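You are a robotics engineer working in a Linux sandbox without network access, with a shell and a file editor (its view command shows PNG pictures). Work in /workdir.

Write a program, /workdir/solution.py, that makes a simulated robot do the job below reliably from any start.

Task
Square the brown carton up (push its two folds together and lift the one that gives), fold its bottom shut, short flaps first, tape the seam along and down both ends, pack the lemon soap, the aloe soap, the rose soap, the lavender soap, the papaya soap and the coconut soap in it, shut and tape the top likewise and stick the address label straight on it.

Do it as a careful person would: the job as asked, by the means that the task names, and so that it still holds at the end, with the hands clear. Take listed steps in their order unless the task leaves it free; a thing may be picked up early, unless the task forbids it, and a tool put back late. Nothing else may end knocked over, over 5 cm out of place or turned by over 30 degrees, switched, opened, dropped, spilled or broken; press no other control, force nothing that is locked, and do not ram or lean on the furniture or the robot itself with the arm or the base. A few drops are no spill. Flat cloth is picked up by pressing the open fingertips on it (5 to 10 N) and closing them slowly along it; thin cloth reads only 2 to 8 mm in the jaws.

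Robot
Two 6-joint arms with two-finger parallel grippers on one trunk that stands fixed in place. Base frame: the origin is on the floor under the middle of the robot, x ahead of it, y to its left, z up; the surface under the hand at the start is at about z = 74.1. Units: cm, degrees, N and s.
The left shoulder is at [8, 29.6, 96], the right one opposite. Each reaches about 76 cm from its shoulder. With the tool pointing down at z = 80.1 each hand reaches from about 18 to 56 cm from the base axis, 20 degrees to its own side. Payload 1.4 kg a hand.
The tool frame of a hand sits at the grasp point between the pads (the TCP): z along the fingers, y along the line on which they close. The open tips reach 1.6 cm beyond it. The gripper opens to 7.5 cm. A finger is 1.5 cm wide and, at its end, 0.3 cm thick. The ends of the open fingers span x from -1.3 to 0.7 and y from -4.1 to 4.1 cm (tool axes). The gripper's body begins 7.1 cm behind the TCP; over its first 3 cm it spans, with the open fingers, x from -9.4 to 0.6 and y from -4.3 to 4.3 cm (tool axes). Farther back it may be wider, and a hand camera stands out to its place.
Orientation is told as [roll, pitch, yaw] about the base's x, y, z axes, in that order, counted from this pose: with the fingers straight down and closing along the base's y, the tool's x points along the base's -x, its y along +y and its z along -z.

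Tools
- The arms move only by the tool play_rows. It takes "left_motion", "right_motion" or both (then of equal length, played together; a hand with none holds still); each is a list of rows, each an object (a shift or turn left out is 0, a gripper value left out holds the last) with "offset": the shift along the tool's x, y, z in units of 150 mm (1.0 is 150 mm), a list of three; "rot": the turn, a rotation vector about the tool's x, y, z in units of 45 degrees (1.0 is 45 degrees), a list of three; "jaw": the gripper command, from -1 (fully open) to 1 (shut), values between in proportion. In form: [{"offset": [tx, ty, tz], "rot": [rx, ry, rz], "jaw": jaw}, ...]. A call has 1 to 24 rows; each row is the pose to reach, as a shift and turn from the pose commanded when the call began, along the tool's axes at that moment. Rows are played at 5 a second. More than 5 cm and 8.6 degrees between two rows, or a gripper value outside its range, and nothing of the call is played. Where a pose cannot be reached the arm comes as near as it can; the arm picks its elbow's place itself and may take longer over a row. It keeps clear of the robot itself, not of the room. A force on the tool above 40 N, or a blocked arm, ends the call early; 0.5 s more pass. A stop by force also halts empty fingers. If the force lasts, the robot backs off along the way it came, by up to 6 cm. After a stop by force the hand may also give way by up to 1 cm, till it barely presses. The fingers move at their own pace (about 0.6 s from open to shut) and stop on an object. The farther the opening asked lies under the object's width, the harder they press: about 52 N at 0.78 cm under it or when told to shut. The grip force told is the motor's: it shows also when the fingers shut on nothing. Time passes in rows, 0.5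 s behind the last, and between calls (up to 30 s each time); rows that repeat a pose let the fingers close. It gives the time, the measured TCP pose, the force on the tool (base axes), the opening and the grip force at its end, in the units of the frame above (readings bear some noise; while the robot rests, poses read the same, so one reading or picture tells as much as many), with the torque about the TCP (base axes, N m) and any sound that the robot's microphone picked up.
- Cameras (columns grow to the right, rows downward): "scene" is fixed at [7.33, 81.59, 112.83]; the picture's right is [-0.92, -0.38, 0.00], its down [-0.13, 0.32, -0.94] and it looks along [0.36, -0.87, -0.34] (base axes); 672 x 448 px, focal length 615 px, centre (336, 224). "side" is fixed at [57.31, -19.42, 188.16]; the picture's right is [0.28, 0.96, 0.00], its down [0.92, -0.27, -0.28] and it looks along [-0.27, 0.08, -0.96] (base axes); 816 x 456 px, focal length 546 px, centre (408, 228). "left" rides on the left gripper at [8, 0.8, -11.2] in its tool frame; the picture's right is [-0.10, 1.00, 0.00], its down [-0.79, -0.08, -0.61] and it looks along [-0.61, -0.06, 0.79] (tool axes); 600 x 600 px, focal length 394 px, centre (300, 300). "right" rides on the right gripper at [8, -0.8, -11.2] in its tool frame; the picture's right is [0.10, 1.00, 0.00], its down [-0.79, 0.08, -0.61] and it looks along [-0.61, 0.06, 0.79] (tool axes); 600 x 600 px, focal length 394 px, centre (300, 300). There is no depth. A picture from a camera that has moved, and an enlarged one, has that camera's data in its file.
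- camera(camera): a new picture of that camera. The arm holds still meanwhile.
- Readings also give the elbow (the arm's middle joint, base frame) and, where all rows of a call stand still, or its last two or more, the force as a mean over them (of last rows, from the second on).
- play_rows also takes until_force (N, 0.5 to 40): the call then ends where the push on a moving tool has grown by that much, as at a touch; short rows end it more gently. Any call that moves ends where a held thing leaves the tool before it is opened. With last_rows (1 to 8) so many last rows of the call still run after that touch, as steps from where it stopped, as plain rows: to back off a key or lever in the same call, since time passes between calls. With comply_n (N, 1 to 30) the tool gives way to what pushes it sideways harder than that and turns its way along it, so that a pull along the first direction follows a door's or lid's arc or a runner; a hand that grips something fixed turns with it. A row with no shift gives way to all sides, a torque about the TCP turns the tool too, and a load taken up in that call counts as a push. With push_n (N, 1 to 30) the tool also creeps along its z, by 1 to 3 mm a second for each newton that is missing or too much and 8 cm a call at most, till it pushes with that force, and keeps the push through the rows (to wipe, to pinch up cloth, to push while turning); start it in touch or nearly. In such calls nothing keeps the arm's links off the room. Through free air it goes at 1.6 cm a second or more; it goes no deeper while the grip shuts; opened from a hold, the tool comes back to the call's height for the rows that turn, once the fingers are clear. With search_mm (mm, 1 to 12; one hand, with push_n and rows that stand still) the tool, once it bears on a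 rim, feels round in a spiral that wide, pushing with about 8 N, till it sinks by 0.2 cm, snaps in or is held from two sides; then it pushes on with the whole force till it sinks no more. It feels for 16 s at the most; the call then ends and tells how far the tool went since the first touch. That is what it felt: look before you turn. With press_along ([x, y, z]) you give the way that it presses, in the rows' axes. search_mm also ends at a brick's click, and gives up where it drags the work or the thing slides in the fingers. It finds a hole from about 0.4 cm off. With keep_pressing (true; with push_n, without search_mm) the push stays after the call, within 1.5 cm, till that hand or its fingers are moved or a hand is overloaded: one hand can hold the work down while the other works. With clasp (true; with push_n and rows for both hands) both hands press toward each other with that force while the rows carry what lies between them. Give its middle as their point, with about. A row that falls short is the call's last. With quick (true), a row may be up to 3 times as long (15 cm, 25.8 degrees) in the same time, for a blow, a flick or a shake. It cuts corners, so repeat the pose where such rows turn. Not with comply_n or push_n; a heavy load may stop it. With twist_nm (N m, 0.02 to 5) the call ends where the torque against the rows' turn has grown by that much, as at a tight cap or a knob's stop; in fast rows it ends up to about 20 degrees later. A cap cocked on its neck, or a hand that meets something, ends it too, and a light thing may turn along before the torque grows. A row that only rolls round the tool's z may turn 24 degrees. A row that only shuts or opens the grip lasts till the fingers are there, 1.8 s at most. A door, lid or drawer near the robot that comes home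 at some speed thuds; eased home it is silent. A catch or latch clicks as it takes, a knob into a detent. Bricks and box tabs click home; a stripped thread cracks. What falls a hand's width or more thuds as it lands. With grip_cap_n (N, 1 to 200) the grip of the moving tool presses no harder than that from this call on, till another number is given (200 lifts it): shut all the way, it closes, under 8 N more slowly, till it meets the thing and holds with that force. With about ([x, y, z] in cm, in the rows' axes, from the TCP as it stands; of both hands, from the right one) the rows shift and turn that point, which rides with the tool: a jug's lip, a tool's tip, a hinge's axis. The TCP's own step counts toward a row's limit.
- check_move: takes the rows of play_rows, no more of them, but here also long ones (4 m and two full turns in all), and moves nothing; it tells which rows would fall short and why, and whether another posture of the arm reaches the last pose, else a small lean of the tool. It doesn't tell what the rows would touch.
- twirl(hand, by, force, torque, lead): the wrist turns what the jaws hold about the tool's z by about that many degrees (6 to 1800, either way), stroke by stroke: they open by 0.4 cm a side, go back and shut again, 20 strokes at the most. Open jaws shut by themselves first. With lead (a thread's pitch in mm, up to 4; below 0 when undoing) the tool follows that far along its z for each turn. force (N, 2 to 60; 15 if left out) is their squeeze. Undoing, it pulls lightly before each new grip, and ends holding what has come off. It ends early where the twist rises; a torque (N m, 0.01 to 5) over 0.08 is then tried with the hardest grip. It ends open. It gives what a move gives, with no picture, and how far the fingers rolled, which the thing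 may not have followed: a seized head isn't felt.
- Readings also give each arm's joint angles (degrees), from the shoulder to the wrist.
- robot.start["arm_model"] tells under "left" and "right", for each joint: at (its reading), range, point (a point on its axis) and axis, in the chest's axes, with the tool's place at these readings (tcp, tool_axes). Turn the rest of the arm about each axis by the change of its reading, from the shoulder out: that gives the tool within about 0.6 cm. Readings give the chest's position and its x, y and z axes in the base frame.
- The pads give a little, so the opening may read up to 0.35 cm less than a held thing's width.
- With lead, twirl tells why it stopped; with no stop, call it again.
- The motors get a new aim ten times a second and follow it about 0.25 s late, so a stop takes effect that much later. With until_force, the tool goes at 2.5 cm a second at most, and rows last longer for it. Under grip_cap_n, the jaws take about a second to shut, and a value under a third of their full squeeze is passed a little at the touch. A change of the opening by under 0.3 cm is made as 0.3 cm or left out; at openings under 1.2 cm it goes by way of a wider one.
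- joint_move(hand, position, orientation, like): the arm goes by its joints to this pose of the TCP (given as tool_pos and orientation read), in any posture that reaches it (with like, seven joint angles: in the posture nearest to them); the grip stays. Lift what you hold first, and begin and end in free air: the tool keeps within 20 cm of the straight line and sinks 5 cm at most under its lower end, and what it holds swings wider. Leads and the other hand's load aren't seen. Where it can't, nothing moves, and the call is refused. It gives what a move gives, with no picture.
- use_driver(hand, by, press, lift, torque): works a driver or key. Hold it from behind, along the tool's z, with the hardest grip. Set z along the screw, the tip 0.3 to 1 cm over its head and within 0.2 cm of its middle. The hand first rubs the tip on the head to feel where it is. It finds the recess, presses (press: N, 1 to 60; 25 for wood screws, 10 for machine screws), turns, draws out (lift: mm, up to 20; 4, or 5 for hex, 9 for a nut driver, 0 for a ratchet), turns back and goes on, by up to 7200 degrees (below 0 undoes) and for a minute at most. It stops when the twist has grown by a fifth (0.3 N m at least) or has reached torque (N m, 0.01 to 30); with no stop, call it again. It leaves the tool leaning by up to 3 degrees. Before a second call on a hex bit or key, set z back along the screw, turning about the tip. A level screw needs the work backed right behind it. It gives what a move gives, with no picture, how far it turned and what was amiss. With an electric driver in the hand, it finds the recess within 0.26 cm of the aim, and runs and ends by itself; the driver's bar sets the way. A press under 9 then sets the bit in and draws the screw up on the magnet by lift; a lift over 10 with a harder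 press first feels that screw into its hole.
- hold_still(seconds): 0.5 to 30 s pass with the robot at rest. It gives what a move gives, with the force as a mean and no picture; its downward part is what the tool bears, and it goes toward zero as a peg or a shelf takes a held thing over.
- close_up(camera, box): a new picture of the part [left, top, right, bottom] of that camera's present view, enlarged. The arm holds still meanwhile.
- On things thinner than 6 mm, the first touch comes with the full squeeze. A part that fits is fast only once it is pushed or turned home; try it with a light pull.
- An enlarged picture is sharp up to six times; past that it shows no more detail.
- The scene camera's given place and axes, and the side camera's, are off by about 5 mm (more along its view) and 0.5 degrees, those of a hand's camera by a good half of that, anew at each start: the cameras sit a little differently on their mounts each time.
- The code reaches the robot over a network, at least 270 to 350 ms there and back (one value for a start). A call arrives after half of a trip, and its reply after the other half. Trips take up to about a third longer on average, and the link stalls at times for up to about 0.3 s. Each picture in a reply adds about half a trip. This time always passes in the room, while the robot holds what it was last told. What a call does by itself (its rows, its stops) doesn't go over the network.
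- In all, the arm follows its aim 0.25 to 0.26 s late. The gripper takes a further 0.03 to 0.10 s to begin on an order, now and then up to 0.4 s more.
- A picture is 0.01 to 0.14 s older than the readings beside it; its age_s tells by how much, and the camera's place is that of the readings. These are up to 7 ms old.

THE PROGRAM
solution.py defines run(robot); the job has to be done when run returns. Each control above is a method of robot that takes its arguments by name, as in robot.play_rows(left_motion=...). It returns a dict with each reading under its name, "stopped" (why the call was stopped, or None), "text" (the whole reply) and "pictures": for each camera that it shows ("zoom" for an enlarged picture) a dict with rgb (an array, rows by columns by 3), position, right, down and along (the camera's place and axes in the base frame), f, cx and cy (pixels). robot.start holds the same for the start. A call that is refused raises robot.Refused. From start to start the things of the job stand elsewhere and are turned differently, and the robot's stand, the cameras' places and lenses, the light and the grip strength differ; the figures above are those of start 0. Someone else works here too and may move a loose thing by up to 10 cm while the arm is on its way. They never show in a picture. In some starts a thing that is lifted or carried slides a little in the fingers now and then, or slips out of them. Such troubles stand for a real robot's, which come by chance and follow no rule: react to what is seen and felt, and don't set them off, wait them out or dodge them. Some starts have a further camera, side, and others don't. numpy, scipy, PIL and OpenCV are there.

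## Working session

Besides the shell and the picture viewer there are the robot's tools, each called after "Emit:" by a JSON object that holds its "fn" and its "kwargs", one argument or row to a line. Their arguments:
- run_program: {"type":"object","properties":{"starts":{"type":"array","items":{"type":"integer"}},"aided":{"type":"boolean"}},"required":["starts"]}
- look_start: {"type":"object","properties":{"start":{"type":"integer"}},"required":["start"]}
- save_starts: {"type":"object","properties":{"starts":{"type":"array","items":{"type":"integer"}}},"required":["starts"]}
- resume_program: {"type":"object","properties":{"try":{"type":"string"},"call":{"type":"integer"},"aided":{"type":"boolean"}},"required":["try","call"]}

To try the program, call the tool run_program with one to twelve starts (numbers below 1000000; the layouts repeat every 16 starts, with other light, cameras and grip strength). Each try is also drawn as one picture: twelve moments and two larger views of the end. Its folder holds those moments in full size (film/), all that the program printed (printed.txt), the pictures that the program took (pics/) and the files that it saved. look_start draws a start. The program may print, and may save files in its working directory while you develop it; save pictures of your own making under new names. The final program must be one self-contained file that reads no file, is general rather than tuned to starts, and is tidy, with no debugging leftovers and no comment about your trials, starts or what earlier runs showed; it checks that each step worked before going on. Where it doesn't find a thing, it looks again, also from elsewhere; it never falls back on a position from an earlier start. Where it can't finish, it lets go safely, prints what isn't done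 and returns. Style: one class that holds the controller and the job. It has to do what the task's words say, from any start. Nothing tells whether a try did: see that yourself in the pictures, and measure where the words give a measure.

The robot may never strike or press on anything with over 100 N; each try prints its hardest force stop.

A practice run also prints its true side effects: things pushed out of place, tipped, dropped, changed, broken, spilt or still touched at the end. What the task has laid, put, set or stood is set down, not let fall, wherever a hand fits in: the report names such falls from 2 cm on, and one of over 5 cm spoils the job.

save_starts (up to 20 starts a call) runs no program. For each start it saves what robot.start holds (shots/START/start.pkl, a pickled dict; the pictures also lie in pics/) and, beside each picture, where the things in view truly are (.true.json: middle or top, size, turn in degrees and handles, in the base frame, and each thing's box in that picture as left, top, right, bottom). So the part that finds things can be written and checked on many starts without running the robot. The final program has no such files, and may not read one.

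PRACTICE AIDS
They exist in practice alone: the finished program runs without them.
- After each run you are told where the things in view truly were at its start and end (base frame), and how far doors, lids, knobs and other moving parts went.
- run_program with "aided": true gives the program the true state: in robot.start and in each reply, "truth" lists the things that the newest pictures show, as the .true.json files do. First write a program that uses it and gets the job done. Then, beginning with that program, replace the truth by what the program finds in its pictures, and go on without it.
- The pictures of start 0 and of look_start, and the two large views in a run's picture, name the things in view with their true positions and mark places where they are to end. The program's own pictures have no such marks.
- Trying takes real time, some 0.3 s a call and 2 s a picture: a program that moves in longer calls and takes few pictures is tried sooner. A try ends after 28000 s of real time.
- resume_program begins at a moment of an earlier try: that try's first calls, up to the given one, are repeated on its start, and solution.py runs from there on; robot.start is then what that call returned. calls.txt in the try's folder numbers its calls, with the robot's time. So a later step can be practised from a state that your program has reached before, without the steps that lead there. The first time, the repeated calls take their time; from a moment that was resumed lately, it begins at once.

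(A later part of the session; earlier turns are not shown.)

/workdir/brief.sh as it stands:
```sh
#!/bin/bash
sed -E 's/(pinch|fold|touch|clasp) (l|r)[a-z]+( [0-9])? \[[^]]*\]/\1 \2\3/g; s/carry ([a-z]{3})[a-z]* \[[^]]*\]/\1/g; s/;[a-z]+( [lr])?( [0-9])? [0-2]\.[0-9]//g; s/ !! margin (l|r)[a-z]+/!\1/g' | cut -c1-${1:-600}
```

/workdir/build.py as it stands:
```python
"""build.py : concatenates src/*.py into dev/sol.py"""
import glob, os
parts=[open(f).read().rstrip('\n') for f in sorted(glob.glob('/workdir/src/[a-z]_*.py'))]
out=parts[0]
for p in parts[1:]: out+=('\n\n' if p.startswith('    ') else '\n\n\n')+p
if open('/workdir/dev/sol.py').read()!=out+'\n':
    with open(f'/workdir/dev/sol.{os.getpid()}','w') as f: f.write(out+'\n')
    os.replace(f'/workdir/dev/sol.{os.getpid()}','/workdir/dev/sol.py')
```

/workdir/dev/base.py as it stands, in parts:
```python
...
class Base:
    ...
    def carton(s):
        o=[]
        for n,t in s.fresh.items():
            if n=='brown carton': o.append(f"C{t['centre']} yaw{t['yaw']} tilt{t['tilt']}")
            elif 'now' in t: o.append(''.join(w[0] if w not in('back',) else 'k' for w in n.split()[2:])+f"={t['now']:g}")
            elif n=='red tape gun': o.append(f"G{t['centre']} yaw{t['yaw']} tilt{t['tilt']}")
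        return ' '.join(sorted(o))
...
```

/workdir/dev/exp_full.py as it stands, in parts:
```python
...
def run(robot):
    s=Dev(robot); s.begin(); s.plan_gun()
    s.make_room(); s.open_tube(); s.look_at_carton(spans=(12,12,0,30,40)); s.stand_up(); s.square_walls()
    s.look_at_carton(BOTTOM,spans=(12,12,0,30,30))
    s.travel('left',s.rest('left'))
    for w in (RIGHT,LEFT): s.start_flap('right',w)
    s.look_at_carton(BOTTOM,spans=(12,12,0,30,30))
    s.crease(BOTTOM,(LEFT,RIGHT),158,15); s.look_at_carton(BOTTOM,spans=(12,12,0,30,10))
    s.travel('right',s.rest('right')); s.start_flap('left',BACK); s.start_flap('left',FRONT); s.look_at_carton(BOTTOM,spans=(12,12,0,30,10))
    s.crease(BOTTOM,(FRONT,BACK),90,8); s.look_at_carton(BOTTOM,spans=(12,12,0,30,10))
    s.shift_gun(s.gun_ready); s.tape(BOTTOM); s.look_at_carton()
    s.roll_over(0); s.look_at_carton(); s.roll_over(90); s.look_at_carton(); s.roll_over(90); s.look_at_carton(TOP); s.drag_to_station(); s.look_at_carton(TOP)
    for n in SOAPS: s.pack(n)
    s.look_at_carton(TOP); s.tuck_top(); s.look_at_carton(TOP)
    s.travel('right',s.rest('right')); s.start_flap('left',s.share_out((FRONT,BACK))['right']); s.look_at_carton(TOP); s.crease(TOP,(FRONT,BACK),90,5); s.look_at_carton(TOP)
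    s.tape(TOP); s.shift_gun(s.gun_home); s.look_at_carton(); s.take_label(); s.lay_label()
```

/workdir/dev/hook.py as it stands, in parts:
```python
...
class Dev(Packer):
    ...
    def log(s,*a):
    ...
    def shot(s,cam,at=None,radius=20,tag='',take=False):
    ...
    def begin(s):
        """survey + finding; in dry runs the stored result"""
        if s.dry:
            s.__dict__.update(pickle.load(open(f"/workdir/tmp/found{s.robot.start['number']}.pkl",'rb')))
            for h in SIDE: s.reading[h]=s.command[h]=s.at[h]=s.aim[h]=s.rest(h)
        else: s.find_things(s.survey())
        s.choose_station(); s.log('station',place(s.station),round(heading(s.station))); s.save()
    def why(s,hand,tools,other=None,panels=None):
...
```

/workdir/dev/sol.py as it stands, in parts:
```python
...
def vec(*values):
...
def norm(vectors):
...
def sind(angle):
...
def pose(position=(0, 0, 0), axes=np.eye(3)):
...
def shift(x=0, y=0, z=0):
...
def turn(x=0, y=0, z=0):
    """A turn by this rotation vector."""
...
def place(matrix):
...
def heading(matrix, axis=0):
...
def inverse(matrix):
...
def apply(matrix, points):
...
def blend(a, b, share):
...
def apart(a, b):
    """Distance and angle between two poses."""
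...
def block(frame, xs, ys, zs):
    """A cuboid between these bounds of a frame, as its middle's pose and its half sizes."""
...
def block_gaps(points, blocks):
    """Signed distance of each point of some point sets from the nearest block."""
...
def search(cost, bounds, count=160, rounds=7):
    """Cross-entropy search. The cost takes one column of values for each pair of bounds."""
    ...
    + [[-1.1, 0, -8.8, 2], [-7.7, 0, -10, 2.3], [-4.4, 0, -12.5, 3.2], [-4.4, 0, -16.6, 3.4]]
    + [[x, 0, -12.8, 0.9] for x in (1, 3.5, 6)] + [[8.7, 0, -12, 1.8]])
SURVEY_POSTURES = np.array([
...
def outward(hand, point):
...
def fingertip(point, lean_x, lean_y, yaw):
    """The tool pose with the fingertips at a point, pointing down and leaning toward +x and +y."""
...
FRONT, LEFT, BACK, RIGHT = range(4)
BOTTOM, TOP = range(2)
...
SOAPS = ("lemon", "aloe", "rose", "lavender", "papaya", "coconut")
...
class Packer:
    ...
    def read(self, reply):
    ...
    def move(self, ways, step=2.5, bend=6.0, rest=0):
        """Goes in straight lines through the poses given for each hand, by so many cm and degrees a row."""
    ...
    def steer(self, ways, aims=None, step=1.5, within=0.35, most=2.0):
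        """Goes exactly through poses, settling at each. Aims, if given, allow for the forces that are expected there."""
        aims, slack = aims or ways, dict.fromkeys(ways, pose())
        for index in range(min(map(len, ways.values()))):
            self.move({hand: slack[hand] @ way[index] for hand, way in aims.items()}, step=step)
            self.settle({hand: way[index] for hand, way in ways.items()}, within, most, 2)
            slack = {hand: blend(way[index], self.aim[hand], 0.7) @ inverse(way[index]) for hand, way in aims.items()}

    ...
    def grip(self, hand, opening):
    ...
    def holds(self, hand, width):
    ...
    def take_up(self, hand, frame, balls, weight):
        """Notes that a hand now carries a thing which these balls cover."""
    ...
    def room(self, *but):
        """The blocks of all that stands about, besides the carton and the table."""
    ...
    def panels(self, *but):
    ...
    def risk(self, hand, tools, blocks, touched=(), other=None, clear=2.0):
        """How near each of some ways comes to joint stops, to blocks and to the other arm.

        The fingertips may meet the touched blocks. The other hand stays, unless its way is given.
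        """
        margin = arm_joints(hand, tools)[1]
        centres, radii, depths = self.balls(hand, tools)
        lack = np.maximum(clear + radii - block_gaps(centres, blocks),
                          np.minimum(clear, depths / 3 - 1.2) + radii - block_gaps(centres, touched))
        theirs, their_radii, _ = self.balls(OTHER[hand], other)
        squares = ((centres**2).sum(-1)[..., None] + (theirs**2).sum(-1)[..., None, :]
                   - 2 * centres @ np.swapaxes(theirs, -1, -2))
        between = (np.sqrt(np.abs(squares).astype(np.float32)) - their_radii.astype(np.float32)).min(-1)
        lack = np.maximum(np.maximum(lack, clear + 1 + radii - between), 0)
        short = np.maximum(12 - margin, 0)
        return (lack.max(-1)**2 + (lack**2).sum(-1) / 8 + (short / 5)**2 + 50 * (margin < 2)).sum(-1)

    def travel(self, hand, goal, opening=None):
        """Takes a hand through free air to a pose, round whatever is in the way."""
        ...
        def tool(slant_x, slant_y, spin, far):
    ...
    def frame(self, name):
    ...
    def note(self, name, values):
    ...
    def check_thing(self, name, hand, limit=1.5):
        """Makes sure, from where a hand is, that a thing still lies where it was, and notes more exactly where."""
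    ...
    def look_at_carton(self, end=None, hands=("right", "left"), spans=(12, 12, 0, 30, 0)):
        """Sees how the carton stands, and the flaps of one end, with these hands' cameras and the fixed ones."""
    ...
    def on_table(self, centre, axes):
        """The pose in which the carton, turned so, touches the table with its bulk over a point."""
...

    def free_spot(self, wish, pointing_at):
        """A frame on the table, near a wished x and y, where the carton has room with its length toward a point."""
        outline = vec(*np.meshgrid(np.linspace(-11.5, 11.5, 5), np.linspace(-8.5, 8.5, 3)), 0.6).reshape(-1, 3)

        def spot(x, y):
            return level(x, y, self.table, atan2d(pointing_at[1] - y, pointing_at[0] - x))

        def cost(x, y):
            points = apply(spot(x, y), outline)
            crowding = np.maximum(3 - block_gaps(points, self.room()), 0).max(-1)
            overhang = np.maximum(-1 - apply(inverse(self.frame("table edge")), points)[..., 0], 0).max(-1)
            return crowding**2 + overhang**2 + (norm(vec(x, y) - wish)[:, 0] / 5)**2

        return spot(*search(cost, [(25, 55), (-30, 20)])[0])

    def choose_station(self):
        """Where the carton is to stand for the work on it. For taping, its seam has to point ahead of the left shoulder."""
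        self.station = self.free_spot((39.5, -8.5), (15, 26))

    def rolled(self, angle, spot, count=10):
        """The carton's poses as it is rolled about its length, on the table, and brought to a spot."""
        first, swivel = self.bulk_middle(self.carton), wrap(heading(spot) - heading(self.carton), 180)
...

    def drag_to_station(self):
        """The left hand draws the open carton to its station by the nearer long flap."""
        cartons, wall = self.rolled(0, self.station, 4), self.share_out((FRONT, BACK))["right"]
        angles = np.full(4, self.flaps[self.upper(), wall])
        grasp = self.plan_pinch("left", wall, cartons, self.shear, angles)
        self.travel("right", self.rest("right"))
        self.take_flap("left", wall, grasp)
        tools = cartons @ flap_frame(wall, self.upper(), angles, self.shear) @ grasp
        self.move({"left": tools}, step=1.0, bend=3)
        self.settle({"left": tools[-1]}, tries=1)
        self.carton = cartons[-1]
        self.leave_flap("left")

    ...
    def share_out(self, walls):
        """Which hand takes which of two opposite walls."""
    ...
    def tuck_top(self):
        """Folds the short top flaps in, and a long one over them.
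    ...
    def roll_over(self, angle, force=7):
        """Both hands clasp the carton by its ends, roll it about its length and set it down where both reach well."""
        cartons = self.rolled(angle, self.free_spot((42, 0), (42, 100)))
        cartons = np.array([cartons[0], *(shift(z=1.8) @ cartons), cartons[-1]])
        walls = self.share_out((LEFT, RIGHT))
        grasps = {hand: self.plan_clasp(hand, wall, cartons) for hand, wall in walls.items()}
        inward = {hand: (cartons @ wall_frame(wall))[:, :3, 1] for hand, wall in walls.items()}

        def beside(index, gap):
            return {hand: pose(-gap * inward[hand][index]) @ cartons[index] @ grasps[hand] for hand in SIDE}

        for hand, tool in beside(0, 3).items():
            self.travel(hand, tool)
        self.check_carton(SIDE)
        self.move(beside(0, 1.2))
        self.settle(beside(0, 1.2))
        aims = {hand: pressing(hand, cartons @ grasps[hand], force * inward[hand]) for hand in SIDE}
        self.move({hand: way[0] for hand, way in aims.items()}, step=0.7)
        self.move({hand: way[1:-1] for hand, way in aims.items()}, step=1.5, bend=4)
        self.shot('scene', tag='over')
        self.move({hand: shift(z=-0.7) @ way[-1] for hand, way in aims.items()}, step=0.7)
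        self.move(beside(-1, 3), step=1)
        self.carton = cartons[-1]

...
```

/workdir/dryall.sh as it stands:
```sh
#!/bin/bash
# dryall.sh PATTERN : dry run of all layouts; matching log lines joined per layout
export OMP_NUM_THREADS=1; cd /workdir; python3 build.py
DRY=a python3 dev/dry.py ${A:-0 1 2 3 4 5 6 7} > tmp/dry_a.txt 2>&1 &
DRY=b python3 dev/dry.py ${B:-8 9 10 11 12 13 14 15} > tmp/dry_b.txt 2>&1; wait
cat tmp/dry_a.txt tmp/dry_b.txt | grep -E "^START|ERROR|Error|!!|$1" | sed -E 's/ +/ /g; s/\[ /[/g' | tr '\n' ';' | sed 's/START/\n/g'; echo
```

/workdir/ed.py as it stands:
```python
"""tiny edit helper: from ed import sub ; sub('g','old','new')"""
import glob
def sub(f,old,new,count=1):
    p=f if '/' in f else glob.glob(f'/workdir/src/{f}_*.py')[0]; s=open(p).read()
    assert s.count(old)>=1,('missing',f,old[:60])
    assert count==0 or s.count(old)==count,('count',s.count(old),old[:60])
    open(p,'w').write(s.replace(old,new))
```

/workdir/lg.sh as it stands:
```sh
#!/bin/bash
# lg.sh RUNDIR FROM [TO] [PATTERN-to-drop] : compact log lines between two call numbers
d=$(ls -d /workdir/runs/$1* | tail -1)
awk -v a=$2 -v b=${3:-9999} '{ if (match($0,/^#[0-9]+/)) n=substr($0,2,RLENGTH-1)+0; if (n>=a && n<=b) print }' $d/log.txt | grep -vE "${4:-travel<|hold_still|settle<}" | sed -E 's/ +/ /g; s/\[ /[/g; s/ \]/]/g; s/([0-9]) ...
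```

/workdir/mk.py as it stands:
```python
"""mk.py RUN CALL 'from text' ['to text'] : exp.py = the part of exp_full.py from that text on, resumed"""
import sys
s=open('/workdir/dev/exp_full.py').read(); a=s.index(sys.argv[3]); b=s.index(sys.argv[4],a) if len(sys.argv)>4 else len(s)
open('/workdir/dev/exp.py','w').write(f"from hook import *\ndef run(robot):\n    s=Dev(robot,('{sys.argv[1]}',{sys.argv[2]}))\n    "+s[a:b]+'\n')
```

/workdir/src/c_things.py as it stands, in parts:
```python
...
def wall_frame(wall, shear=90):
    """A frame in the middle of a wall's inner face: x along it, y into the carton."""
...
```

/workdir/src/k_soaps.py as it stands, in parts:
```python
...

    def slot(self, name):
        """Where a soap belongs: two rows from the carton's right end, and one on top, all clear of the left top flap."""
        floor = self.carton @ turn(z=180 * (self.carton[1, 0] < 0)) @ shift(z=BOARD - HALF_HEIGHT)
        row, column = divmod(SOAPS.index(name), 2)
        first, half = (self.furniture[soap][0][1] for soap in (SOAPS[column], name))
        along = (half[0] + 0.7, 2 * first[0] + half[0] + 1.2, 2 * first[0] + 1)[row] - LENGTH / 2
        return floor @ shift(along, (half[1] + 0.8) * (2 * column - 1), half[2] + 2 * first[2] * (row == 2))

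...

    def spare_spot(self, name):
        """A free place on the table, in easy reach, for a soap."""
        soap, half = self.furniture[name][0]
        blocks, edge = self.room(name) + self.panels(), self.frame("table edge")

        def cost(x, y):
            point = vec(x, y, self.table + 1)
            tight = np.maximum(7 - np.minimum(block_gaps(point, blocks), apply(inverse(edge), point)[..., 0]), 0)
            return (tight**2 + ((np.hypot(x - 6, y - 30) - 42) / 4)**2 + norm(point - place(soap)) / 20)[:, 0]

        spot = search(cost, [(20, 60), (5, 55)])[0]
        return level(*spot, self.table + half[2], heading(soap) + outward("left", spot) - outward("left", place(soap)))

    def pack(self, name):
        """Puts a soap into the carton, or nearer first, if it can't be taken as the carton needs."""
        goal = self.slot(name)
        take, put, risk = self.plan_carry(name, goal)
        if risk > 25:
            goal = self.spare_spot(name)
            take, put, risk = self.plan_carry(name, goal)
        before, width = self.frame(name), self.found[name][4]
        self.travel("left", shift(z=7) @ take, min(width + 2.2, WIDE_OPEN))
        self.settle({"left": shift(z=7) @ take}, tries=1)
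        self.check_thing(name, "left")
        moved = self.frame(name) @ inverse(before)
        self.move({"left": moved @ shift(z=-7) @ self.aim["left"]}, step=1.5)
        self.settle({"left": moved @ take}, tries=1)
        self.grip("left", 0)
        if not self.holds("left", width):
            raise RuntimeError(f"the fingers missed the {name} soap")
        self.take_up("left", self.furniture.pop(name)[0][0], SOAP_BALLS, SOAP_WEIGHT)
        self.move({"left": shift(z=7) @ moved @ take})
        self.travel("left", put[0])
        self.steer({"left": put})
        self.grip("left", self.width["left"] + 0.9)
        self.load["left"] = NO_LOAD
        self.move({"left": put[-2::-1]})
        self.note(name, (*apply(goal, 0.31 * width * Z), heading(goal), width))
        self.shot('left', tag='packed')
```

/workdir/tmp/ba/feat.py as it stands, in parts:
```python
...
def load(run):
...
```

View /workdir/tmp/m.png

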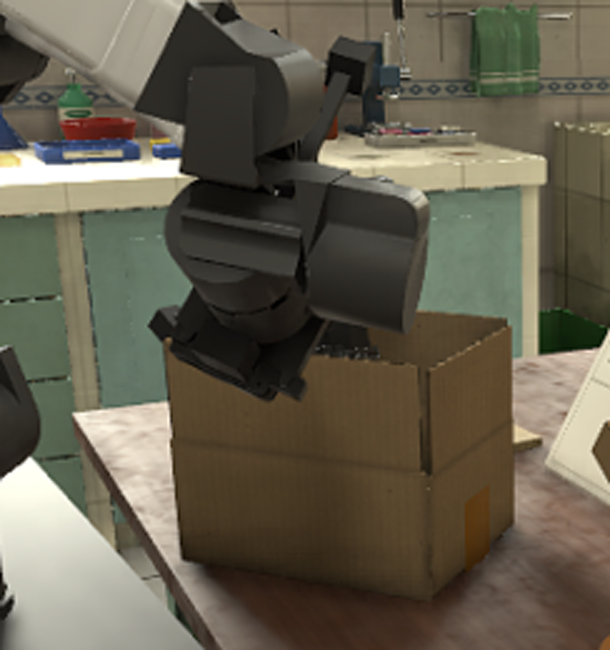

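```bash
cd /workdir && python3 - <<'E'
from ed import sub
sub('b','for x in (1, 3.5, 6)] + [[8.7, 0, -12, 1.8]])','for x in (1, 2.7, 4.4, 6.1)] + [[8.9, 0, -12.3, 2]])')
sub('e','''        lack = np.maximum(clear + radii - block_gaps(centres, blocks),
                          np.minimum(clear, depths / 3 - 1.2) + radii - block_gaps(centres, touched))
''','''        gaps = block_gaps(centres, blocks) - radii
        hit = np.clip(0.2 - gaps.min(-1), 0, 0.5)
        lack = np.maximum(clear - gaps, np.minimum(clear, depths / 3 - 1.2) + radii - block_gaps(centres, touched))
''')
sub('e','(lack**2).sum(-1) / 8 + (short','(lack**2).sum(-1) / 8 + 15 * hit + (short')
sub('e','''            slack = {hand: blend''','''            if any(apart(way[index], self.at[hand])[0] > within + most / 2 for hand, way in ways.items()):
                raise RuntimeError("something holds the hand up")
            slack = {hand: blend''')
s=open('src/k_soaps.py').read()
a=s.index('    def slot'); b=s.index('    def spare_spot'); c=s.index('    def pack')
s=s[:a]+'''    def floor(self):
        """A frame in the middle of the upright carton's floor: x to the left."""
        return self.carton @ turn(z=180 * (self.carton[1, 0] < 0)) @ shift(z=BOARD - HALF_HEIGHT)

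    def slot(self, name):
        """Where a soap belongs: two rows from the carton's right end, and one on top, all clear of the left top flap."""
        row, column = divmod(SOAPS.index(name), 2)
        first, half = (self.furniture[soap][0][1] for soap in (SOAPS[column], name))
        along = (half[0] + 0.8, 2 * first[0] + half[0] + 1.4, 2 * first[0] + 1.5)[row] - LENGTH / 2
        return self.floor() @ shift(along, (half[1] + 0.8) * (2 * column - 1), half[2] + 2 * first[2] * (row == 2))

    def plan_carry(self, name, goal, walls=()):
        """The tool's poses for taking a soap and for putting it at a goal between walls, and their risk."""
        soap, half = self.furniture[name][0]
        self.opening["left"] = 2 * half[1] + 1
        under = block(soap, (-20, 20), (-20, 20), (-9, -half[2]))
        blocks = self.room("soap board", *SOAPS) + self.panels(*((BOTTOM, wall) for wall in range(4)))

        def ends(along, lean, side, flip, pitch, roll, turned):
            grasp = turn(z=180 * (flip > 0)) @ fingertip(vec(along, 0, 1 - half[2] + np.abs(lean) / 60), lean, 0, 0)
            tilted = shift(z=half[0] * np.abs(sind(pitch)) + half[1] * np.abs(sind(roll))) @ turn(roll, pitch)
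            return soap @ turn(x=side) @ grasp, goal @ tilted @ turn(z=180 * (turned > 0)) @ grasp

        def cost(*values):
            take, put = ends(*values)
            return (self.risk("left", take, blocks, [under, *self.room(name)], clear=1.5)
                    + 3 * self.risk("left", put, [] if walls else blocks, walls, clear=1.2)
                    + ((vec(*values)[:, 0] / vec(4, 25, 10, 99, 9, 9, 99))**2).sum(-1))

        values, risk = search(cost, [(-size, size) for size in (half[0] - 1.1, 46, 15, 1, 15, 12, 1)], 400, 10)
        self.log('carry', name, values, round(risk, 1))
        return *(tool[0] for tool in ends(*values[:, None])), risk

'''+s[b:c]+'''    def pack(self, name):
        """Puts a soap into the carton, or nearer first, if it can't be taken as the carton needs.

        The hand barely fits in, so its body passes the right flap's edge first and its camera the left one after that.
        """
        goal, entry = self.slot(name), self.floor() @ fingertip(vec(vec(2, 2, -0.6), 0, vec(23, 9.5, 7)), 5, 0, 180)
        walls = [block(self.floor() @ shift(-0.4) @ wall_frame(wall), (-15, 15), (-9, 0), (0, 2 * HALF_HEIGHT + FLAP - 0.5)) for wall in range(4)]
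        take, put, risk = self.plan_carry(name, goal, walls)
        if risk > 25:
            goal, entry = self.spare_spot(name), []
            take, put, risk = self.plan_carry(name, goal)
        before, width = self.frame(name), self.found[name][4]
        lift, way = pose(7 * Z - 3 * take[:3, 2]), np.array([*entry, shift(z=3) @ put, put])
        self.travel("left", lift @ take, min(width + 2.2, WIDE_OPEN))
        self.check_thing(name, "left")
        take = self.frame(name) @ inverse(before) @ take
        self.steer({"left": [blend(take, lift @ take, 0.45), take]})
        self.grip("left", 0)
        if not self.holds("left", width):
            raise RuntimeError(f"the fingers missed the {name} soap")
        self.take_up("left", self.furniture.pop(name)[0][0], SOAP_BALLS, SOAP_WEIGHT)
        self.move({"left": lift @ take})
        self.travel("left", way[0])
        self.steer({"left": way})
        self.grip("left", self.width["left"] + 0.9)
        self.load["left"] = NO_LOAD
        self.move({"left": way[-2::-1]}, step=1.5)
        self.note(name, (*apply(goal, 0.31 * width * Z), heading(goal), width))
        self.shot('left', tag='packed')
'''
open('src/k_soaps.py','w').write(s)
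E
cp dev/exp_full.py dev/exp.py; ./dryall.sh '^(pinch|fold|touch|clasp|carry|stand)' > tmp/dry_out.txt; sed -E 's/(pinch [a-z]+ [0-9]) m[^]]*\][a-z 0-9.-]*/\1 /g; s/stand \[[^]]*\]/stand/' tmp/dry_out.txt | ./brief.sh 500; grep carry tmp/dry_a.txt | sed -n 31,36p
```

```text
 0;stand 3.3;fold l 1 3.4;lem 3.7;!l -106.8 [49.3 62.9 13.8 108.3 90.5 -5.2];ERROR the left arm can't reach that far;
 1;fold l 1 3.1;lem 4.6;!l -111.5 [49.3 62.2 13.8 109. 90.5 -5.2];ERROR the left arm can't reach that far;
 2;lem 4.3;!l -112.3 [49.4 62.1 13.8 109.1 90.5 -5.3];ERROR the left arm can't reach that far;
 3;clasp r 3.8;lem 4.5;!l -80.0 [43.9 62. 13.8 109.3 90.4 -4.4];ERROR the left arm can't reach that far;
 4;lem 3.9;!l -100.0 [50.5 61.6 13.8 109.6 90.5 -5.6];ERROR the left arm can't reach that far;
 5;lem 4.2;!l -13.2 [-5.8 72.2 13.8 92.3 57.1 -97.8];ERROR the left arm can't reach that far;
 6;fold l 1 3.0;lem 4.4;!l -115.2 [49.1 62.1 13.8 109.1 90.5 -5.2];ERROR the left arm can't reach that far;
 7;lem 4.1;!l -102.8 [49.4 63.4 13.8 107.8 90.5 -5.3];ERROR the left arm can't reach that far;
 8;lem 5.0;!l -100.5 [49.3 63.7 13.8 107.5 90.5 -5.2];ERROR the left arm can't reach that far;
 9;lem 4.0;!l -101.5 [49.4 63.6 13.8 107.7 90.5 -5.3];ERROR the left arm can't reach that far;
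 10;lem 4.5;!l -109.7 [49.3 62.5 13.8 108.8 90.5 -5.2];ERROR the left arm can't reach that far;
 11;fold l 1 3.1;lem 3.8;!l -98.4 [50.5 61.8 13.8 109.4 90.5 -5.6];ERROR the left arm can't reach that far;
 12;clasp r 3.5;clasp r 21.7;lem 4.1;!l -78.1 [46.6 61.4 13.8 109.8 90.4 -5. ];ERROR the left arm can't reach that far;
 13;clasp l 9.8;lem 4.1;!l -106.3 [49.2 62.5 13.8 108.7 90.5 -5.2];ERROR the left arm can't reach that far;
 14;lem 5.3;!l -103.8 [49.3 62. 13.8 109.2 90.5 -5.3];ERROR the left arm can't reach that far;
 15;lem 4.6;!l -120.5 [48.8 62.1 13.8 109.1 90.4 -5.1];ERROR the left arm can't reach that far;
```

```bash
cd /workdir && python3 - <<'E'
from ed import sub
sub('g','''    def free_spot(self, wish, pointing_at):
        """A frame on the table, near a wished x and y, where the carton has room with its length toward a point."""''','''    def free_spot(self, wish, pointing_at, reach=60):
        """A frame on the table, near a wished x and y and in the left arm's reach, where the carton has room with its length toward a point."""''')
sub('g','np.maximum(-1 - apply(inverse(self.frame("table edge"))','np.maximum(-2.5 - apply(inverse(self.frame("table edge"))')
sub('g','return crowding**2 + overhang**2 + (norm(vec(x, y) - wish)[:, 0] / 5)**2','return crowding**2 + overhang**2 + ((norm(vec(x, y) - wish) / 5)**2 + np.maximum(np.hypot(x - 6, y - 30) - reach, 0)**2)[:, 0]')
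sub('g','''        self.station = self.free_spot((39.5, -8.5), (15, 26))
''','''        self.station = self.free_spot((39.5, -8.5), (15, 26))
        self.rolling_spot = self.free_spot((42, 0), (42, 100))
        self.packing_spot = self.free_spot((35, -3), (6, 30), 43.5)
''')
sub('j','self.free_spot((42, 0), (42, 100))','self.rolling_spot')
sub('h','''    def drag_to_station(self):
        """The left hand draws the open carton to its station by the nearer long flap."""
        cartons, wall = self.rolled(0, self.station, 4), self.share_out((FRONT, BACK))["right"]
''','''    def drag(self, spot):
        """The left hand draws the open carton to a spot by the nearer long flap."""
        cartons, wall = self.rolled(0, spot, 4), min(FRONT, BACK, key=lambda wall: place(self.carton @ wall_frame(wall))[0])
''')
sub('k','fingertip(vec(vec(2, 2, -0.6), 0, vec(23, 9.5, 7)), 5, 0, 180)','fingertip(vec(vec(0, 2, -0.6), 0, vec(23, 9.5, 7)), vec(-25, 3, 3), 0, 180)')
sub('/workdir/dev/exp_full.py','s.drag_to_station()','s.drag(s.packing_spot)')
sub('/workdir/dev/exp_full.py','s.look_at_carton(TOP); s.tuck_top()','s.look_at_carton(TOP); s.drag(s.station); s.look_at_carton(TOP); s.tuck_top()')
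sub('/workdir/dev/hook.py',"s.log('station',place(s.station),round(heading(s.station)))","s.log('station',place(s.station)[:2],round(heading(s.station)),place(s.rolling_spot)[:2],place(s.packing_spot)[:2])")
E
cat > dev/exp.py <<'E'
from hook import *
def run(robot):
    s=Dev(robot); s.begin(); s.shear=90.; s.flaps[BOTTOM]=90; s.carton=s.on_table(place(s.rolling_spot),s.rolling_spot)
    s.drag(s.packing_spot)
    for n in SOAPS: s.pack(n)
    s.drag(s.station)
E
./dryall.sh '^(station|pinch|carry)' > tmp/dry_out.txt; sed -E 's/(pinch [a-z]+ [0-9]) m[^]]*\][a-z 0-9.-]*/\1 /g; s/stand \[[^]]*\]/stand/' tmp/dry_out.txt | ./brief.sh 300; grep carry tmp/dry_a.txt | sed -n 1,6p
```

```text
 0;station [39.5 -8.5] 125 [41.3 -4.9] [31. -5.8];lem 3.7;alo 3.8;ros 7.6;lav 7.8;coc 3.0;
 1;station [39.5 -8.5] 125 [42. -0.] [38.4 0.6];lem 4.6;alo 4.8;ros 11.9;!l -16.8 [2.6 71.9 13.8 97.1 89.4 -7.8];ERROR the left arm can't reach that far;
 2;station [39.5 -8.5] 125 [42. -0.] [34.7 -2.7];lem 4.3;alo 4.4;ros 8.9;!l -12.9 [-15.8 71.9 13.8 100.9 81.4 48.7];ERROR the left arm can't reach that far;
 3;station [39.9 -3.7] 130 [42. -0.] [39.8 2.1];lem 4.5;alo 4.7;ros 14.3;lav 15.0;
 4;station [38.1 -8.4] 124 [42. -0.] [34.7 -2.7];lem 4.0;alo 4.2;ros 8.1;lav 8.5;pap 3.1;
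 5;station [39.5 -8.5] 125 [32.6 -0.3] [37. -0.8];lem 4.2;!l -14.0 [-4.6 71.8 13.8 92. 60.5 -96.2];ERROR the left arm can't reach that far;
 6;station [39.5 -8.5] 125 [42. 0.] [38.5 0.7];lem 4.4;alo 4.9;ros 9.2;lav 10.2;pap 3.0;
 7;station [39.5 -8.5] 125 [42. -0.] [34.7 -2.7];lem 4.1;alo 4.0;ros 10.5;!l -11.3 [-5.9 72.9 13.8 94.1 93.8 -11.6];ERROR the left arm can't reach that far;
 8;station [39.5 -8.5] 125 [42. -0.] [36.9 -0.8];lem 4.9;alo 5.1;ros 68.6;lav 75.7;pap 119.1;pap 3.5;coc 99.7;coc 3.6;
 9;station [39.5 -8.5] 125 [42. 0.] [34.7 -2.7];lem 4.0;alo 4.4;ros 8.3;lav 9.1;!l 1.6 [5. 58.9 44.5 86.4 98.2 -43.6];!l 1.6 [5. 58.9 44.5 86.4 98.2 -43.6];
 10;station [39.5 -8.5] 125 [42. -0.] [34.7 -2.7];lem 4.6;alo 7.5;ros 8.1;lav 8.5;
 11;station [38.1 -8.3] 124 [39.5 -7.9] [34.3 -3.1];lem 3.8;alo 4.0;ros 7.8;lav 8.2;
 12;station [39.5 -4.9] 128 [42. -0.] [34.7 -2.7];lem 4.1;alo 4.4;ros 8.5;lav 9.1;
 13;station [39.5 -8.3] 126 [42. -0.] [34.7 -2.7];lem 4.1;alo 4.0;ros 8.4;lav 8.2;
 14;station [39.1 -8. ] 125 [42. -0.] [35.7 -1.9];lem 5.3;alo 5.2;ros 18.5;!l -7.5 [-9.1 70.9 13.8 83.2 85.6 -42.4];!l -3.4 [-9. 72.3 13.8 81.8 85.6 -42.3];!l -7.5 [-9.1 70.9 13.8 83.2 85.6 -42.4];lav 13.8;!l -12.8 [5.8 72.4 13.8 95.3 102.6 -27.8];ERROR the left arm can't reach that far;
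 15;station [39.5 -8.5] 125 [42. -0.] [39.1 1.3];lem 4.7;alo 5.0;ros 9.7;!l -1.0 [-25.4 55.7 47.1 89. 83. 37.6];!l -1.0 [-25.4 55.7 47.1 89. 83. 37.6];lav 10.1;!l -14.7 [-19.6 72.9 13.8 100.5 78.6 44.3];ERROR the left arm can't reach that far;
carry lemon [ 1.  33.6  0.3 -0.8  3.3 -7.   0.2] 3.7
carry aloe [ 1.1 33.5  0.5  0.8  3.8  7.6 -0.5] 3.8
carry rose [  2.3 -10.3  -0.5  -0.5  14.4  -7.    1. ] 7.6
carry lavender [ 2.4 -9.7  1.4  1.  13.7  7.1 -1. ] 7.8
carry papaya [-2.3  3.8 -0.7 -0.4 -6.  -6.8  1. ] 2.7
carry coconut [-2.5  4.3  0.   1.  -7.5  9.7 -0.5] 3.0
```

```bash
cd /workdir && python3 - <<'E'
from ed import sub
sub('k','''    def plan_carry(''','''    def soap_lift(self, name):
        return pose(turn(z=outward("left", self.found[name]))[:3, :3] @ (-2, 0, 7))

    def plan_carry(''')
sub('k','self.risk("left", take, blocks,','self.risk("left", np.array([pose(), self.soap_lift(name)]) @ take, blocks,')
sub('k','+ 3 * self.risk("left", put','+ 2 * self.risk("left", put')
sub('k','pose(7 * Z - 3 * take[:3, 2])','self.soap_lift(name)')
sub('k','if risk > 25:','if risk > 12:')
sub('/workdir/dev/exp.py','for n in SOAPS: s.pack(n)','''for n in SOAPS:
        for k in range(3):
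            if not s.packed(n): s.pack(n)''')
sub('/workdir/dev/exp_full.py','for n in SOAPS: s.pack(n)','''for n in SOAPS:
        for k in range(3):
            if not s.packed(n): s.pack(n)''')
sub('k','''    def slot(''','''    def packed(self, name):
        return (np.abs(apply(inverse(self.carton), self.found[name][:3])) < (LENGTH / 2, WIDTH / 2, HALF_HEIGHT)).all()

    def slot(''')
E
./dryall.sh '^(pinch|carry)' > tmp/dry_out.txt; sed -E 's/(pinch [a-z]+ [0-9]) m[^]]*\][a-z 0-9.-]*/\1 /g; s/stand \[[^]]*\]/stand/' tmp/dry_out.txt | ./brief.sh 300; grep carry tmp/dry_b.txt | sed -n 1,10p
```

```text
 0;lem 3.2;alo 3.3;ros 6.0;lav 6.2;
 1;lem 3.7;alo 3.8;ros 8.6;lav 10.5;
 2;lem 3.5;alo 3.6;ros 7.1;lav 7.4;
 3;lem 3.6;alo 3.9;ros 10.0;lav 10.4;
 4;lem 3.3;alo 3.4;ros 6.4;lav 6.8;
 5;lem 3.6;alo 3.4;ros 6.5;lav 6.8;pap 5.1;coc 7.8;
 6;lem 3.6;alo 3.9;ros 7.4;lav 8.2;
 7;lem 3.4;alo 3.3;ros 7.5;lav 7.0;pap 3.6;coc 3.1;
 8;lem 3.9;alo 4.0;ros 48.6;ros 8.8;lav 54.4;lav 9.1;pap 83.1;pap 3.5;coc 71.1;coc 3.6;coc 3.6;
 9;lem 3.3;alo 3.6;ros 6.6;lav 7.3;
 10;lem 4.0;alo 6.4;ros 6.4;lav 6.7;
 11;lem 3.2;alo 3.3;ros 6.1;lav 6.5;
 12;lem 3.5;alo 3.6;ros 6.8;lav 7.3;
 13;lem 3.4;alo 3.3;ros 6.7;lav 6.5;
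 14;lem 4.2;alo 4.1;ros 13.4;ros 9.1;lav 10.3;pap 7.7;coc 5.0;
 15;lem 3.8;alo 4.2;ros 7.8;lav 8.2;
carry lemon [-1.1 17.9 -0.5 -1.   2.6 -9.3  1. ] 3.9
carry aloe [-1.5 16.6 -0.5 -0.9  1.1  9.8  0.3] 4.0
carry rose [ -2.8  17.7  -3.7  -0.8 -15.  -10.1   1. ] 48.6
carry rose [-1.3 22.5 -0.1 -1.  -0.1 -0.3 -0.9] 0.9
carry rose [ 2.8 -6.2 -0.6 -0.1  8.7 -7.9  0.6] 8.8
carry lavender [  2.8  29.2 -15.   -0.7 -15.    7.8   0.6] 54.4
carry lavender [-1.4 23.7 -1.  -0.6 -0.4 -0.  -0.4] 1.0
carry lavender [ 2.8 -6.8  0.7 -0.9  8.9  9.   0.5] 9.1
carry papaya [ -2.8  40.6   8.2  -0.4 -15.  -12.    0.3] 83.1
carry papaya [-2.8 43.1  0.4 -0.9 -0.2 -0.  -1. ] 3.5
```

```bash
cd /workdir; python3 mk.py 068_start21 402 "s.drag(s.packing_spot)" && sed -i 's/^    s.drag(s.packing_spot)/    s.choose_station(); s.drag(s.packing_spot)/' dev/exp.py
```

```text
(no output)
```

Emit:
{"fn": "resume_program", "kwargs": {
  "try": "068_start21",
  "call": 402,
  "aided": true
}}

```text
start 21: the program crashed; ended at 1081 s after 115 calls; force stops 0; side effects: pc goods is still touched; picture: runs/069_start21/film.png
truly, at the start (base frame, cm): brown carton middle [44.4, -14.1, 75.0], turned -109.0 degrees; lemon soap middle [59.7, 28.3, 77.4], turned -178.0 degrees; brown carton inside top [40.2, -12.6, 83.2], turned -109.0 degrees; aloe soap middle [50.2, 28.0, 77.4], turned -178.0 degrees; rose soap middle [60.0, 18.2, 77.4], turned -178.0 degrees; lavender soap middle [50.5, 17.9, 77.4], turned -178.0 degrees; papaya soap middle [60.3, 8.2, 77.4], turned -178.0 degrees; coconut soap middle [50.8, 7.9, 77.4], turned -178.0 degrees; address label middle [45.0, -67.9, 83.4], turned -80.0 degrees; brown carton front bottom flap middle [35.8, -11.0, 75.0], turned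 to 0.0 degrees (shut 90.0, open 0.0); brown carton left bottom flap middle [37.2, -8.3, 75.7], turned to 0.0 degrees (shut 90.0, open 0.0); brown carton back bottom flap middle [30.5, -26.1, 75.9], turned to 0.0 degrees (shut 90.0, open 0.0); brown carton left wall middle [45.4, -11.2, 75.7], turned to 2.0 degrees (shut 90.0, open 0.0); brown carton right bottom flap middle [29.8, -29.1, 75.3], turned to -0.0 degrees (shut 90.0, open 0.0); brown carton back wall middle [39.1, -29.2, 75.9], turned to 178.0 degrees (shut 90.0, open 0.0); brown carton right wall middle [38.1, -32.0, 75.3], turned to 2.0 degrees (shut 90.0, open 0.0)
truly, at the end (base frame, cm): brown carton middle [43.6, 4.1, 80.1], turned -46.0 degrees; lemon soap middle [44.4, -4.5, 77.0], turned -138.0 degrees; brown carton inside top [37.7, -1.6, 75.6], turned -46.0 degrees; aloe soap middle [40.1, -8.3, 77.0], turned 45.0 degrees; rose soap middle [38.5, 1.2, 76.9], turned 55.0 degrees; lavender soap middle [34.7, -3.2, 76.9], turned 47.0 degrees; papaya soap middle [60.2, 8.2, 77.4], turned -178.0 degrees; coconut soap middle [48.3, 9.6, 77.4], turned -178.0 degrees; address label middle [45.0, -67.9, 83.4], turned -80.0 degrees; soap board middle [55.2, 18.7, 75.4], turned -178.0 degrees; brown carton back top flap middle [32.0, -7.4, 89.2], turned to 0.7 degrees (shut 90.0, open 0.0); brown carton front top flap middle [43.6, 4.0, 89.2], turned to 0.7 degrees (shut 90.0, open 0.0); brown carton front bottom flap middle [40.7, 1.2, 75.0], turned to 90.3 degrees (shut 90.0, open 0.0); brown carton right top flap middle [45.6, -9.8, 88.8], turned to -1.3 degrees (shut 90.0, open 0.0); brown carton right bottom flap middle [42.7, -6.9, 75.4], turned to 90.0 degrees (shut 90.0, open 0.0); brown carton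 back wall middle [32.0, -7.5, 80.1], turned to 91.0 degrees (shut 90.0, open 0.0)
truly, parts that move: brown carton front bottom flap turns from 90 (shut) to 0 (open) degrees: 0 at the start, 0 to 90.5 on the way, 90.3 at the end; brown carton left bottom flap turns from 90 (shut) to 0 (open) degrees: 0 at the start, 0 to 99.2 on the way, 90 at the end; brown carton back bottom flap turns from 90 (shut) to 0 (open) degrees: 0 at the start, 0 to 90.4 on the way, 90.3 at the end; brown carton left wall turns from 90 (shut) to 0 (open) degrees: 2 at the start, 2 to 89 on the way, 89 at the end; brown carton right bottom flap turns from 90 (shut) to 0 (open) degrees: -0 at the start, -0 to 93.1 on the way, 90 at the end; brown carton back wall turns from 90 (shut) to 0 (open) degrees: 178 at the start, 91 to 178 on the way, 91 at the end; brown carton right wall turns from 90 (shut) to 0 (open) degrees: 2 at the start, 2 to 89 on the way, 89 at the end; brown carton left top flap turns from 90 (shut) to 0 (open) degrees: -1.2 at the start, -1.2 to -1.1 on the way, -1.1 at the end
Traceback (most recent call last):
  File "solution.py", line 5, in run
    exp.run(robot)
    ~~~~~~~^^^^^^^
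  File "/workdir/dev/exp.py", line 7, in run
    if not s.packed(n): s.pack(n)
                        ~~~~~~^^^
  File "/workdir/dev/sol.py", line 1632, in pack
    self.steer({"left": [blend(take, lift @ take, 0.45), take]})
    ~~~~~~~~~~^^^^^^^^^^^^^^^^^^^^^^^^^^^^^^^^^^^^^^^^^^^^^^^^^^
  File "/workdir/dev/sol.py", line 778, in steer
    raise RuntimeError("something holds the hand up")
RuntimeError: something holds the hand up
```

```bash
cd /workdir && CUT=170 ./lg.sh 069 470 999 'travel<' | sed -E 's/ sh89.*//' | grep -vE '^#(48[5-9]|49[0-6])' | tail -32
```

```text
#474 t1002 pack |L [58.3 21.1 84.8] e[0.3 0.1 -0.6] F[2 0 -1] w4.7 
#476 t1008 steer<pack |L [37.2 -1 99.3] e[0.5 -0.1 -0.4] F[1 -1 0] w4.7 
#477 t1009 settle<steer |L [36.5 -0.9 99.7] e[0.4 -0.1 -0.3] F[1 -1 0] w4.7 
#478 t1012 steer<pack |L [35.4 0.3 86.9] e[0 0.1 0.2] F[-2 1 -1] w4.7 
#479 t1013 settle<steer |L [35.7 0 86.4] e[-0.1 0 0.2] F[-2 2 -1] w4.7 
#480 t1014 steer<pack |L [37.5 -1.8 84.1] e[-0.1 0 0.4] F[-3 3 -2] w4.7 
#481 t1016 steer<pack |L [40.2 -0.8 81.8] e[-0.2 -0.3 -0.4] F[1 -1 -1] w4.7 
#482 t1017 settle<steer |L [40.2 -0.3 82] e[-0.4 -0.1 -0.7] F[0 0 -1] w4.7 
#483 t1018 settle<steer |L [40.3 -0.3 82.1] e[-0.5 0.1 -0.8] F[1 0 -1] w4.7 
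#484 t1020 steer<pack |L [40.7 -0.8 80.5] e[0 -0.4 0.7] F[-1 1 0] w4.7 
carry lavender [2.5 -8 0 1 12.1 6.7 -0.5] 6.3
#497 t1049 steer<pack |L [36.8 -0.9 100.4] e[0.2 -0.1 0.8] F[0 0 0] w4.6 
#498 t1050 settle<steer |L [36.6 -0.8 99.5] e[0.1 0 0.6] F[0 1 0] w4.6 
#499 t1052 steer<pack |L [35.3 0.3 86.2] e[-0.1 0 0.2] F[-2 2 0] w4.6 
#500 t1053 settle<steer |L [35.7 -0.1 86.4] e[-0.2 -0.1 0.3] F[-3 2 -1] w4.6 
#501 t1055 steer<pack |L [37.6 -2 84.2] e[-0.1 -0.2 0.4] F[-1 2 -1] w4.6 
#502 t1056 steer<pack |L [36.5 -4.2 82.2] e[0.3 0.3 -0.2] F[2 -1 -1] w4.6 
#503 t1057 settle<steer |L [36 -4.4 82.1] e[0.2 0.4 -0.7] F[2 -2 -1] w4.6 
#504 t1058 settle<steer |L [36.1 -4.5 82.5] e[0.1 0.4 -0.7] F[2 -3 -2] w4.6 
#505 t1060 steer<pack |L [36.4 -4.9 81] e[0.4 -0.1 1] F[0 0 -1] w4.6 
#506 t1061 settle<steer |L [36.3 -4.9 80.8] e[0.6 -0.5 2.1] F[-1 1 5] w4.6 
#507 t1062 settle<steer |L [36.3 -4.8 80.7] e[0.7 -0.8 3] F[0 0 7] w4.6 
#508 t1065 grip<pack |L [36 -4.4 79.3] e[0.4 -0.4 1.6] F[0 0 2] w5.5 
#509 t1069 pack |L [36.7 -1 99.3] e[0 -0.1 -0.4] F[1 -1 1] w5.5 
#510 shot left packed: C[37.8 -1.7 80.1] u134 z[0 0.1 57.3]
carry papaya [-2.3 5.3 -14.8 0.3 -7.4 -7.4 -0.8] 4.7
#512 SEEK papaya [60.4 8.1 78.6 92.1 4.4] q1.00 err[0.3 -0.2 0] 0.1
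#513 t1076 steer<pack |L [59 11.1 82.1] e[-0.2 -0.1 0.5] F[-1 0 0] w6.7 
#514 t1077 settle<steer |L [59.3 11.2 81.5] e[-0.1 -0.1 0.4] F[0 0 0] w6.7 
#515 t1078 steer<pack |L [58.6 11.5 78.5] e[-1.5 0.5 0.4] F[-2 0 11] w6.7 
#516 t1080 settle<steer |L [58.6 11.5 78.5] e[-2.9 1.1 0.4] F[-2 -1 15] w6.7 
#517 t1081 settle<steer |L [58.7 11.4 78.5] e[-3.2 1.2 0.2] F[-3 0 14] w6.7 
```

```bash
cd /workdir && python3 - <<'E'
from ed import sub
sub('k','1 - half[2] + np.abs(lean) / 60)','1.1 - half[2] + np.abs(lean) / 70 + np.abs(side) / 35)')
sub('k','min(width + 2.2, WIDE_OPEN)','min(width + 2, WIDE_OPEN)')
sub('k','(half[0] - 1.1, 46, 15, 1,','(half[0] - 1.1, 46, 20, 1,')
sub('k','2 * first[0] + half[0] + 1.4,','2 * first[0] + half[0] + 2.4,')
sub('k','''        self.steer({"left": way})
''','''        self.steer({"left": way})
        if len(entry) and name in SOAPS[2:4]:
            along, across = self.floor()[:3, :2].T
            way[-2:] = pose(place(way[-2:]) - 1.2 * along, turn(*5 * across) @ put)
            self.move({"left": way[-1]}, step=0.6)
''')
E
./lg.sh 069 464 470 | cut -c1-100
```

```text
#464 t984 pack |L [36.5 -1 99.1] e[-0.1 -0.1 -0.5] F[0 -1 0] w5.5 
#465 shot left packed: C[37.8 -1.7 80.1] u134 z[0 0.1 57.3] sh89 top[1 -1 1 -1] 
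carry rose [2.4 -5.4 -4.1 -0.7 10.6 -6.3 0.3] 6.1
#467 SEEK rose [60.1 18.3 78.6 90.6 4.6] q1.00 err[0.2 -0.1 0] -1.4
#468 t993 steer<pack |L [59.1 20.6 82] e[0 -0.1 0.4] F[-2 1 0] w6.8 
#470 t995 steer<pack |L [58.9 20.5 78.1] e[-1.1 -0.1 0] F[0 1 3] w6.8 
```

```bash
cd /workdir && sed -i 's/half\[0\] + 2.4,/half[0] + 2.1,/' src/k_soaps.py && python3 mk.py 069_start21 465 "for n in SOAPS"
```

```text
(no output)
```

Emit:
{"fn": "resume_program", "kwargs": {
  "try": "069_start21",
  "call": 465,
  "aided": true
}}

```text
start 21: the program crashed; ended at 1081 s after 49 calls; force stops 0; side effects: pc goods is still touched; picture: runs/070_start21/film.png
truly, at the start (base frame, cm): brown carton middle [44.4, -14.1, 75.0], turned -109.0 degrees; lemon soap middle [59.7, 28.3, 77.4], turned -178.0 degrees; brown carton inside top [40.2, -12.6, 83.2], turned -109.0 degrees; aloe soap middle [50.2, 28.0, 77.4], turned -178.0 degrees; rose soap middle [60.0, 18.2, 77.4], turned -178.0 degrees; lavender soap middle [50.5, 17.9, 77.4], turned -178.0 degrees; papaya soap middle [60.3, 8.2, 77.4], turned -178.0 degrees; coconut soap middle [50.8, 7.9, 77.4], turned -178.0 degrees; address label middle [45.0, -67.9, 83.4], turned -80.0 degrees; brown carton front bottom flap middle [35.8, -11.0, 75.0], turned to 0.0 degrees (shut 90.0, open 0.0); brown carton left bottom flap middle [37.2, -8.3, 75.7], turned to 0.0 degrees (shut 90.0, open 0.0); brown carton back bottom flap middle [30.5, -26.1, 75.9], turned to 0.0 degrees (shut 90.0, open 0.0); brown carton left wall middle [45.4, -11.2, 75.7], turned to 2.0 degrees (shut 90.0, open 0.0); brown carton right bottom flap middle [29.8, -29.1, 75.3], turned to -0.0 degrees (shut 90.0, open 0.0);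 brown carton back wall middle [39.1, -29.2, 75.9], turned to 178.0 degrees (shut 90.0, open 0.0); brown carton right wall middle [38.1, -32.0, 75.3], turned to 2.0 degrees (shut 90.0, open 0.0)
truly, at the end (base frame, cm): brown carton middle [43.6, 4.0, 80.1], turned -46.0 degrees; lemon soap middle [44.5, -4.5, 77.0], turned -138.0 degrees; aloe soap middle [40.1, -8.3, 77.0], turned 45.0 degrees; rose soap middle [39.0, 1.4, 76.9], turned 46.0 degrees; lavender soap middle [34.4, -2.8, 76.9], turned 46.0 degrees; papaya soap middle [60.2, 8.2, 77.4], turned -179.0 degrees; coconut soap middle [48.3, 9.6, 77.4], turned -178.0 degrees; address label middle [45.0, -67.9, 83.4], turned -80.0 degrees; soap board middle [55.2, 18.7, 75.4], turned -178.0 degrees; brown carton back top flap middle [32.0, -7.5, 89.2], turned to 0.7 degrees (shut 90.0, open 0.0); brown carton front top flap middle [43.6, 4.0, 89.2], turned to 0.7 degrees (shut 90.0, open 0.0); brown carton front bottom flap middle [40.7, 1.2, 75.0], turned to 90.3 degrees (shut 90.0, open 0.0); brown carton right wall middle [45.5, -9.8, 80.1], turned to 89.0 degrees (shut 90.0, open 0.0); brown carton right bottom flap middle [42.7, -6.9, 75.4], turned to 90.0 degrees (shut 90.0, open 0.0); brown carton right top flap middle [45.6, -9.8, 88.8], turned to -1.3 degrees (shut 90.0, open 0.0); brown carton back wall middle [32.0, -7.5, 80.1], turned to 91.0 degrees (shut 90.0, open 0.0)
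truly, parts that move: brown carton front bottom flap turns from 90 (shut) to 0 (open) degrees: 0 at the start, 0 to 90.4 on the way, 90.3 at the end; brown carton left bottom flap turns from 90 (shut) to 0 (open) degrees: 0 at the start, 0 to 95.8 on the way, 90 at the end; brown carton back bottom flap turns from 90 (shut) to 0 (open) degrees: 0 at the start, 0 to 90.4 on the way, 90.3 at the end; brown carton left wall turns from 90 (shut) to 0 (open) degrees: 2 at the start, 2 to 89 on the way, 89 at the end; brown carton right bottom flap turns from 90 (shut) to 0 (open) degrees: -0 at the start, -0 to 91.4 on the way, 90 at the end; brown carton back wall turns from 90 (shut) to 0 (open) degrees: 178 at the start, 91 to 178 on the way, 91 at the end; brown carton right wall turns from 90 (shut) to 0 (open) degrees: 2 at the start, 2 to 89 on the way, 89 at the end; brown carton left top flap turns from 90 (shut) to 0 (open) degrees: -1.1 at the start, -1.1 to -1.1 on the way, -1.1 at the end
Traceback (most recent call last):
  File "solution.py", line 5, in run
    exp.run(robot)
    ~~~~~~~^^^^^^^
  File "/workdir/dev/exp.py", line 6, in run
    if not s.packed(n): s.pack(n)
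                        ~~~~~~^^^
  File "/workdir/dev/sol.py", line 1632, in pack
    self.steer({"left": [blend(take, lift @ take, 0.45), take]})
    ~~~~~~~~~~^^^^^^^^^^^^^^^^^^^^^^^^^^^^^^^^^^^^^^^^^^^^^^^^^^
  File "/workdir/dev/sol.py", line 778, in steer
    raise RuntimeError("something holds the hand up")
RuntimeError: something holds the hand up
```

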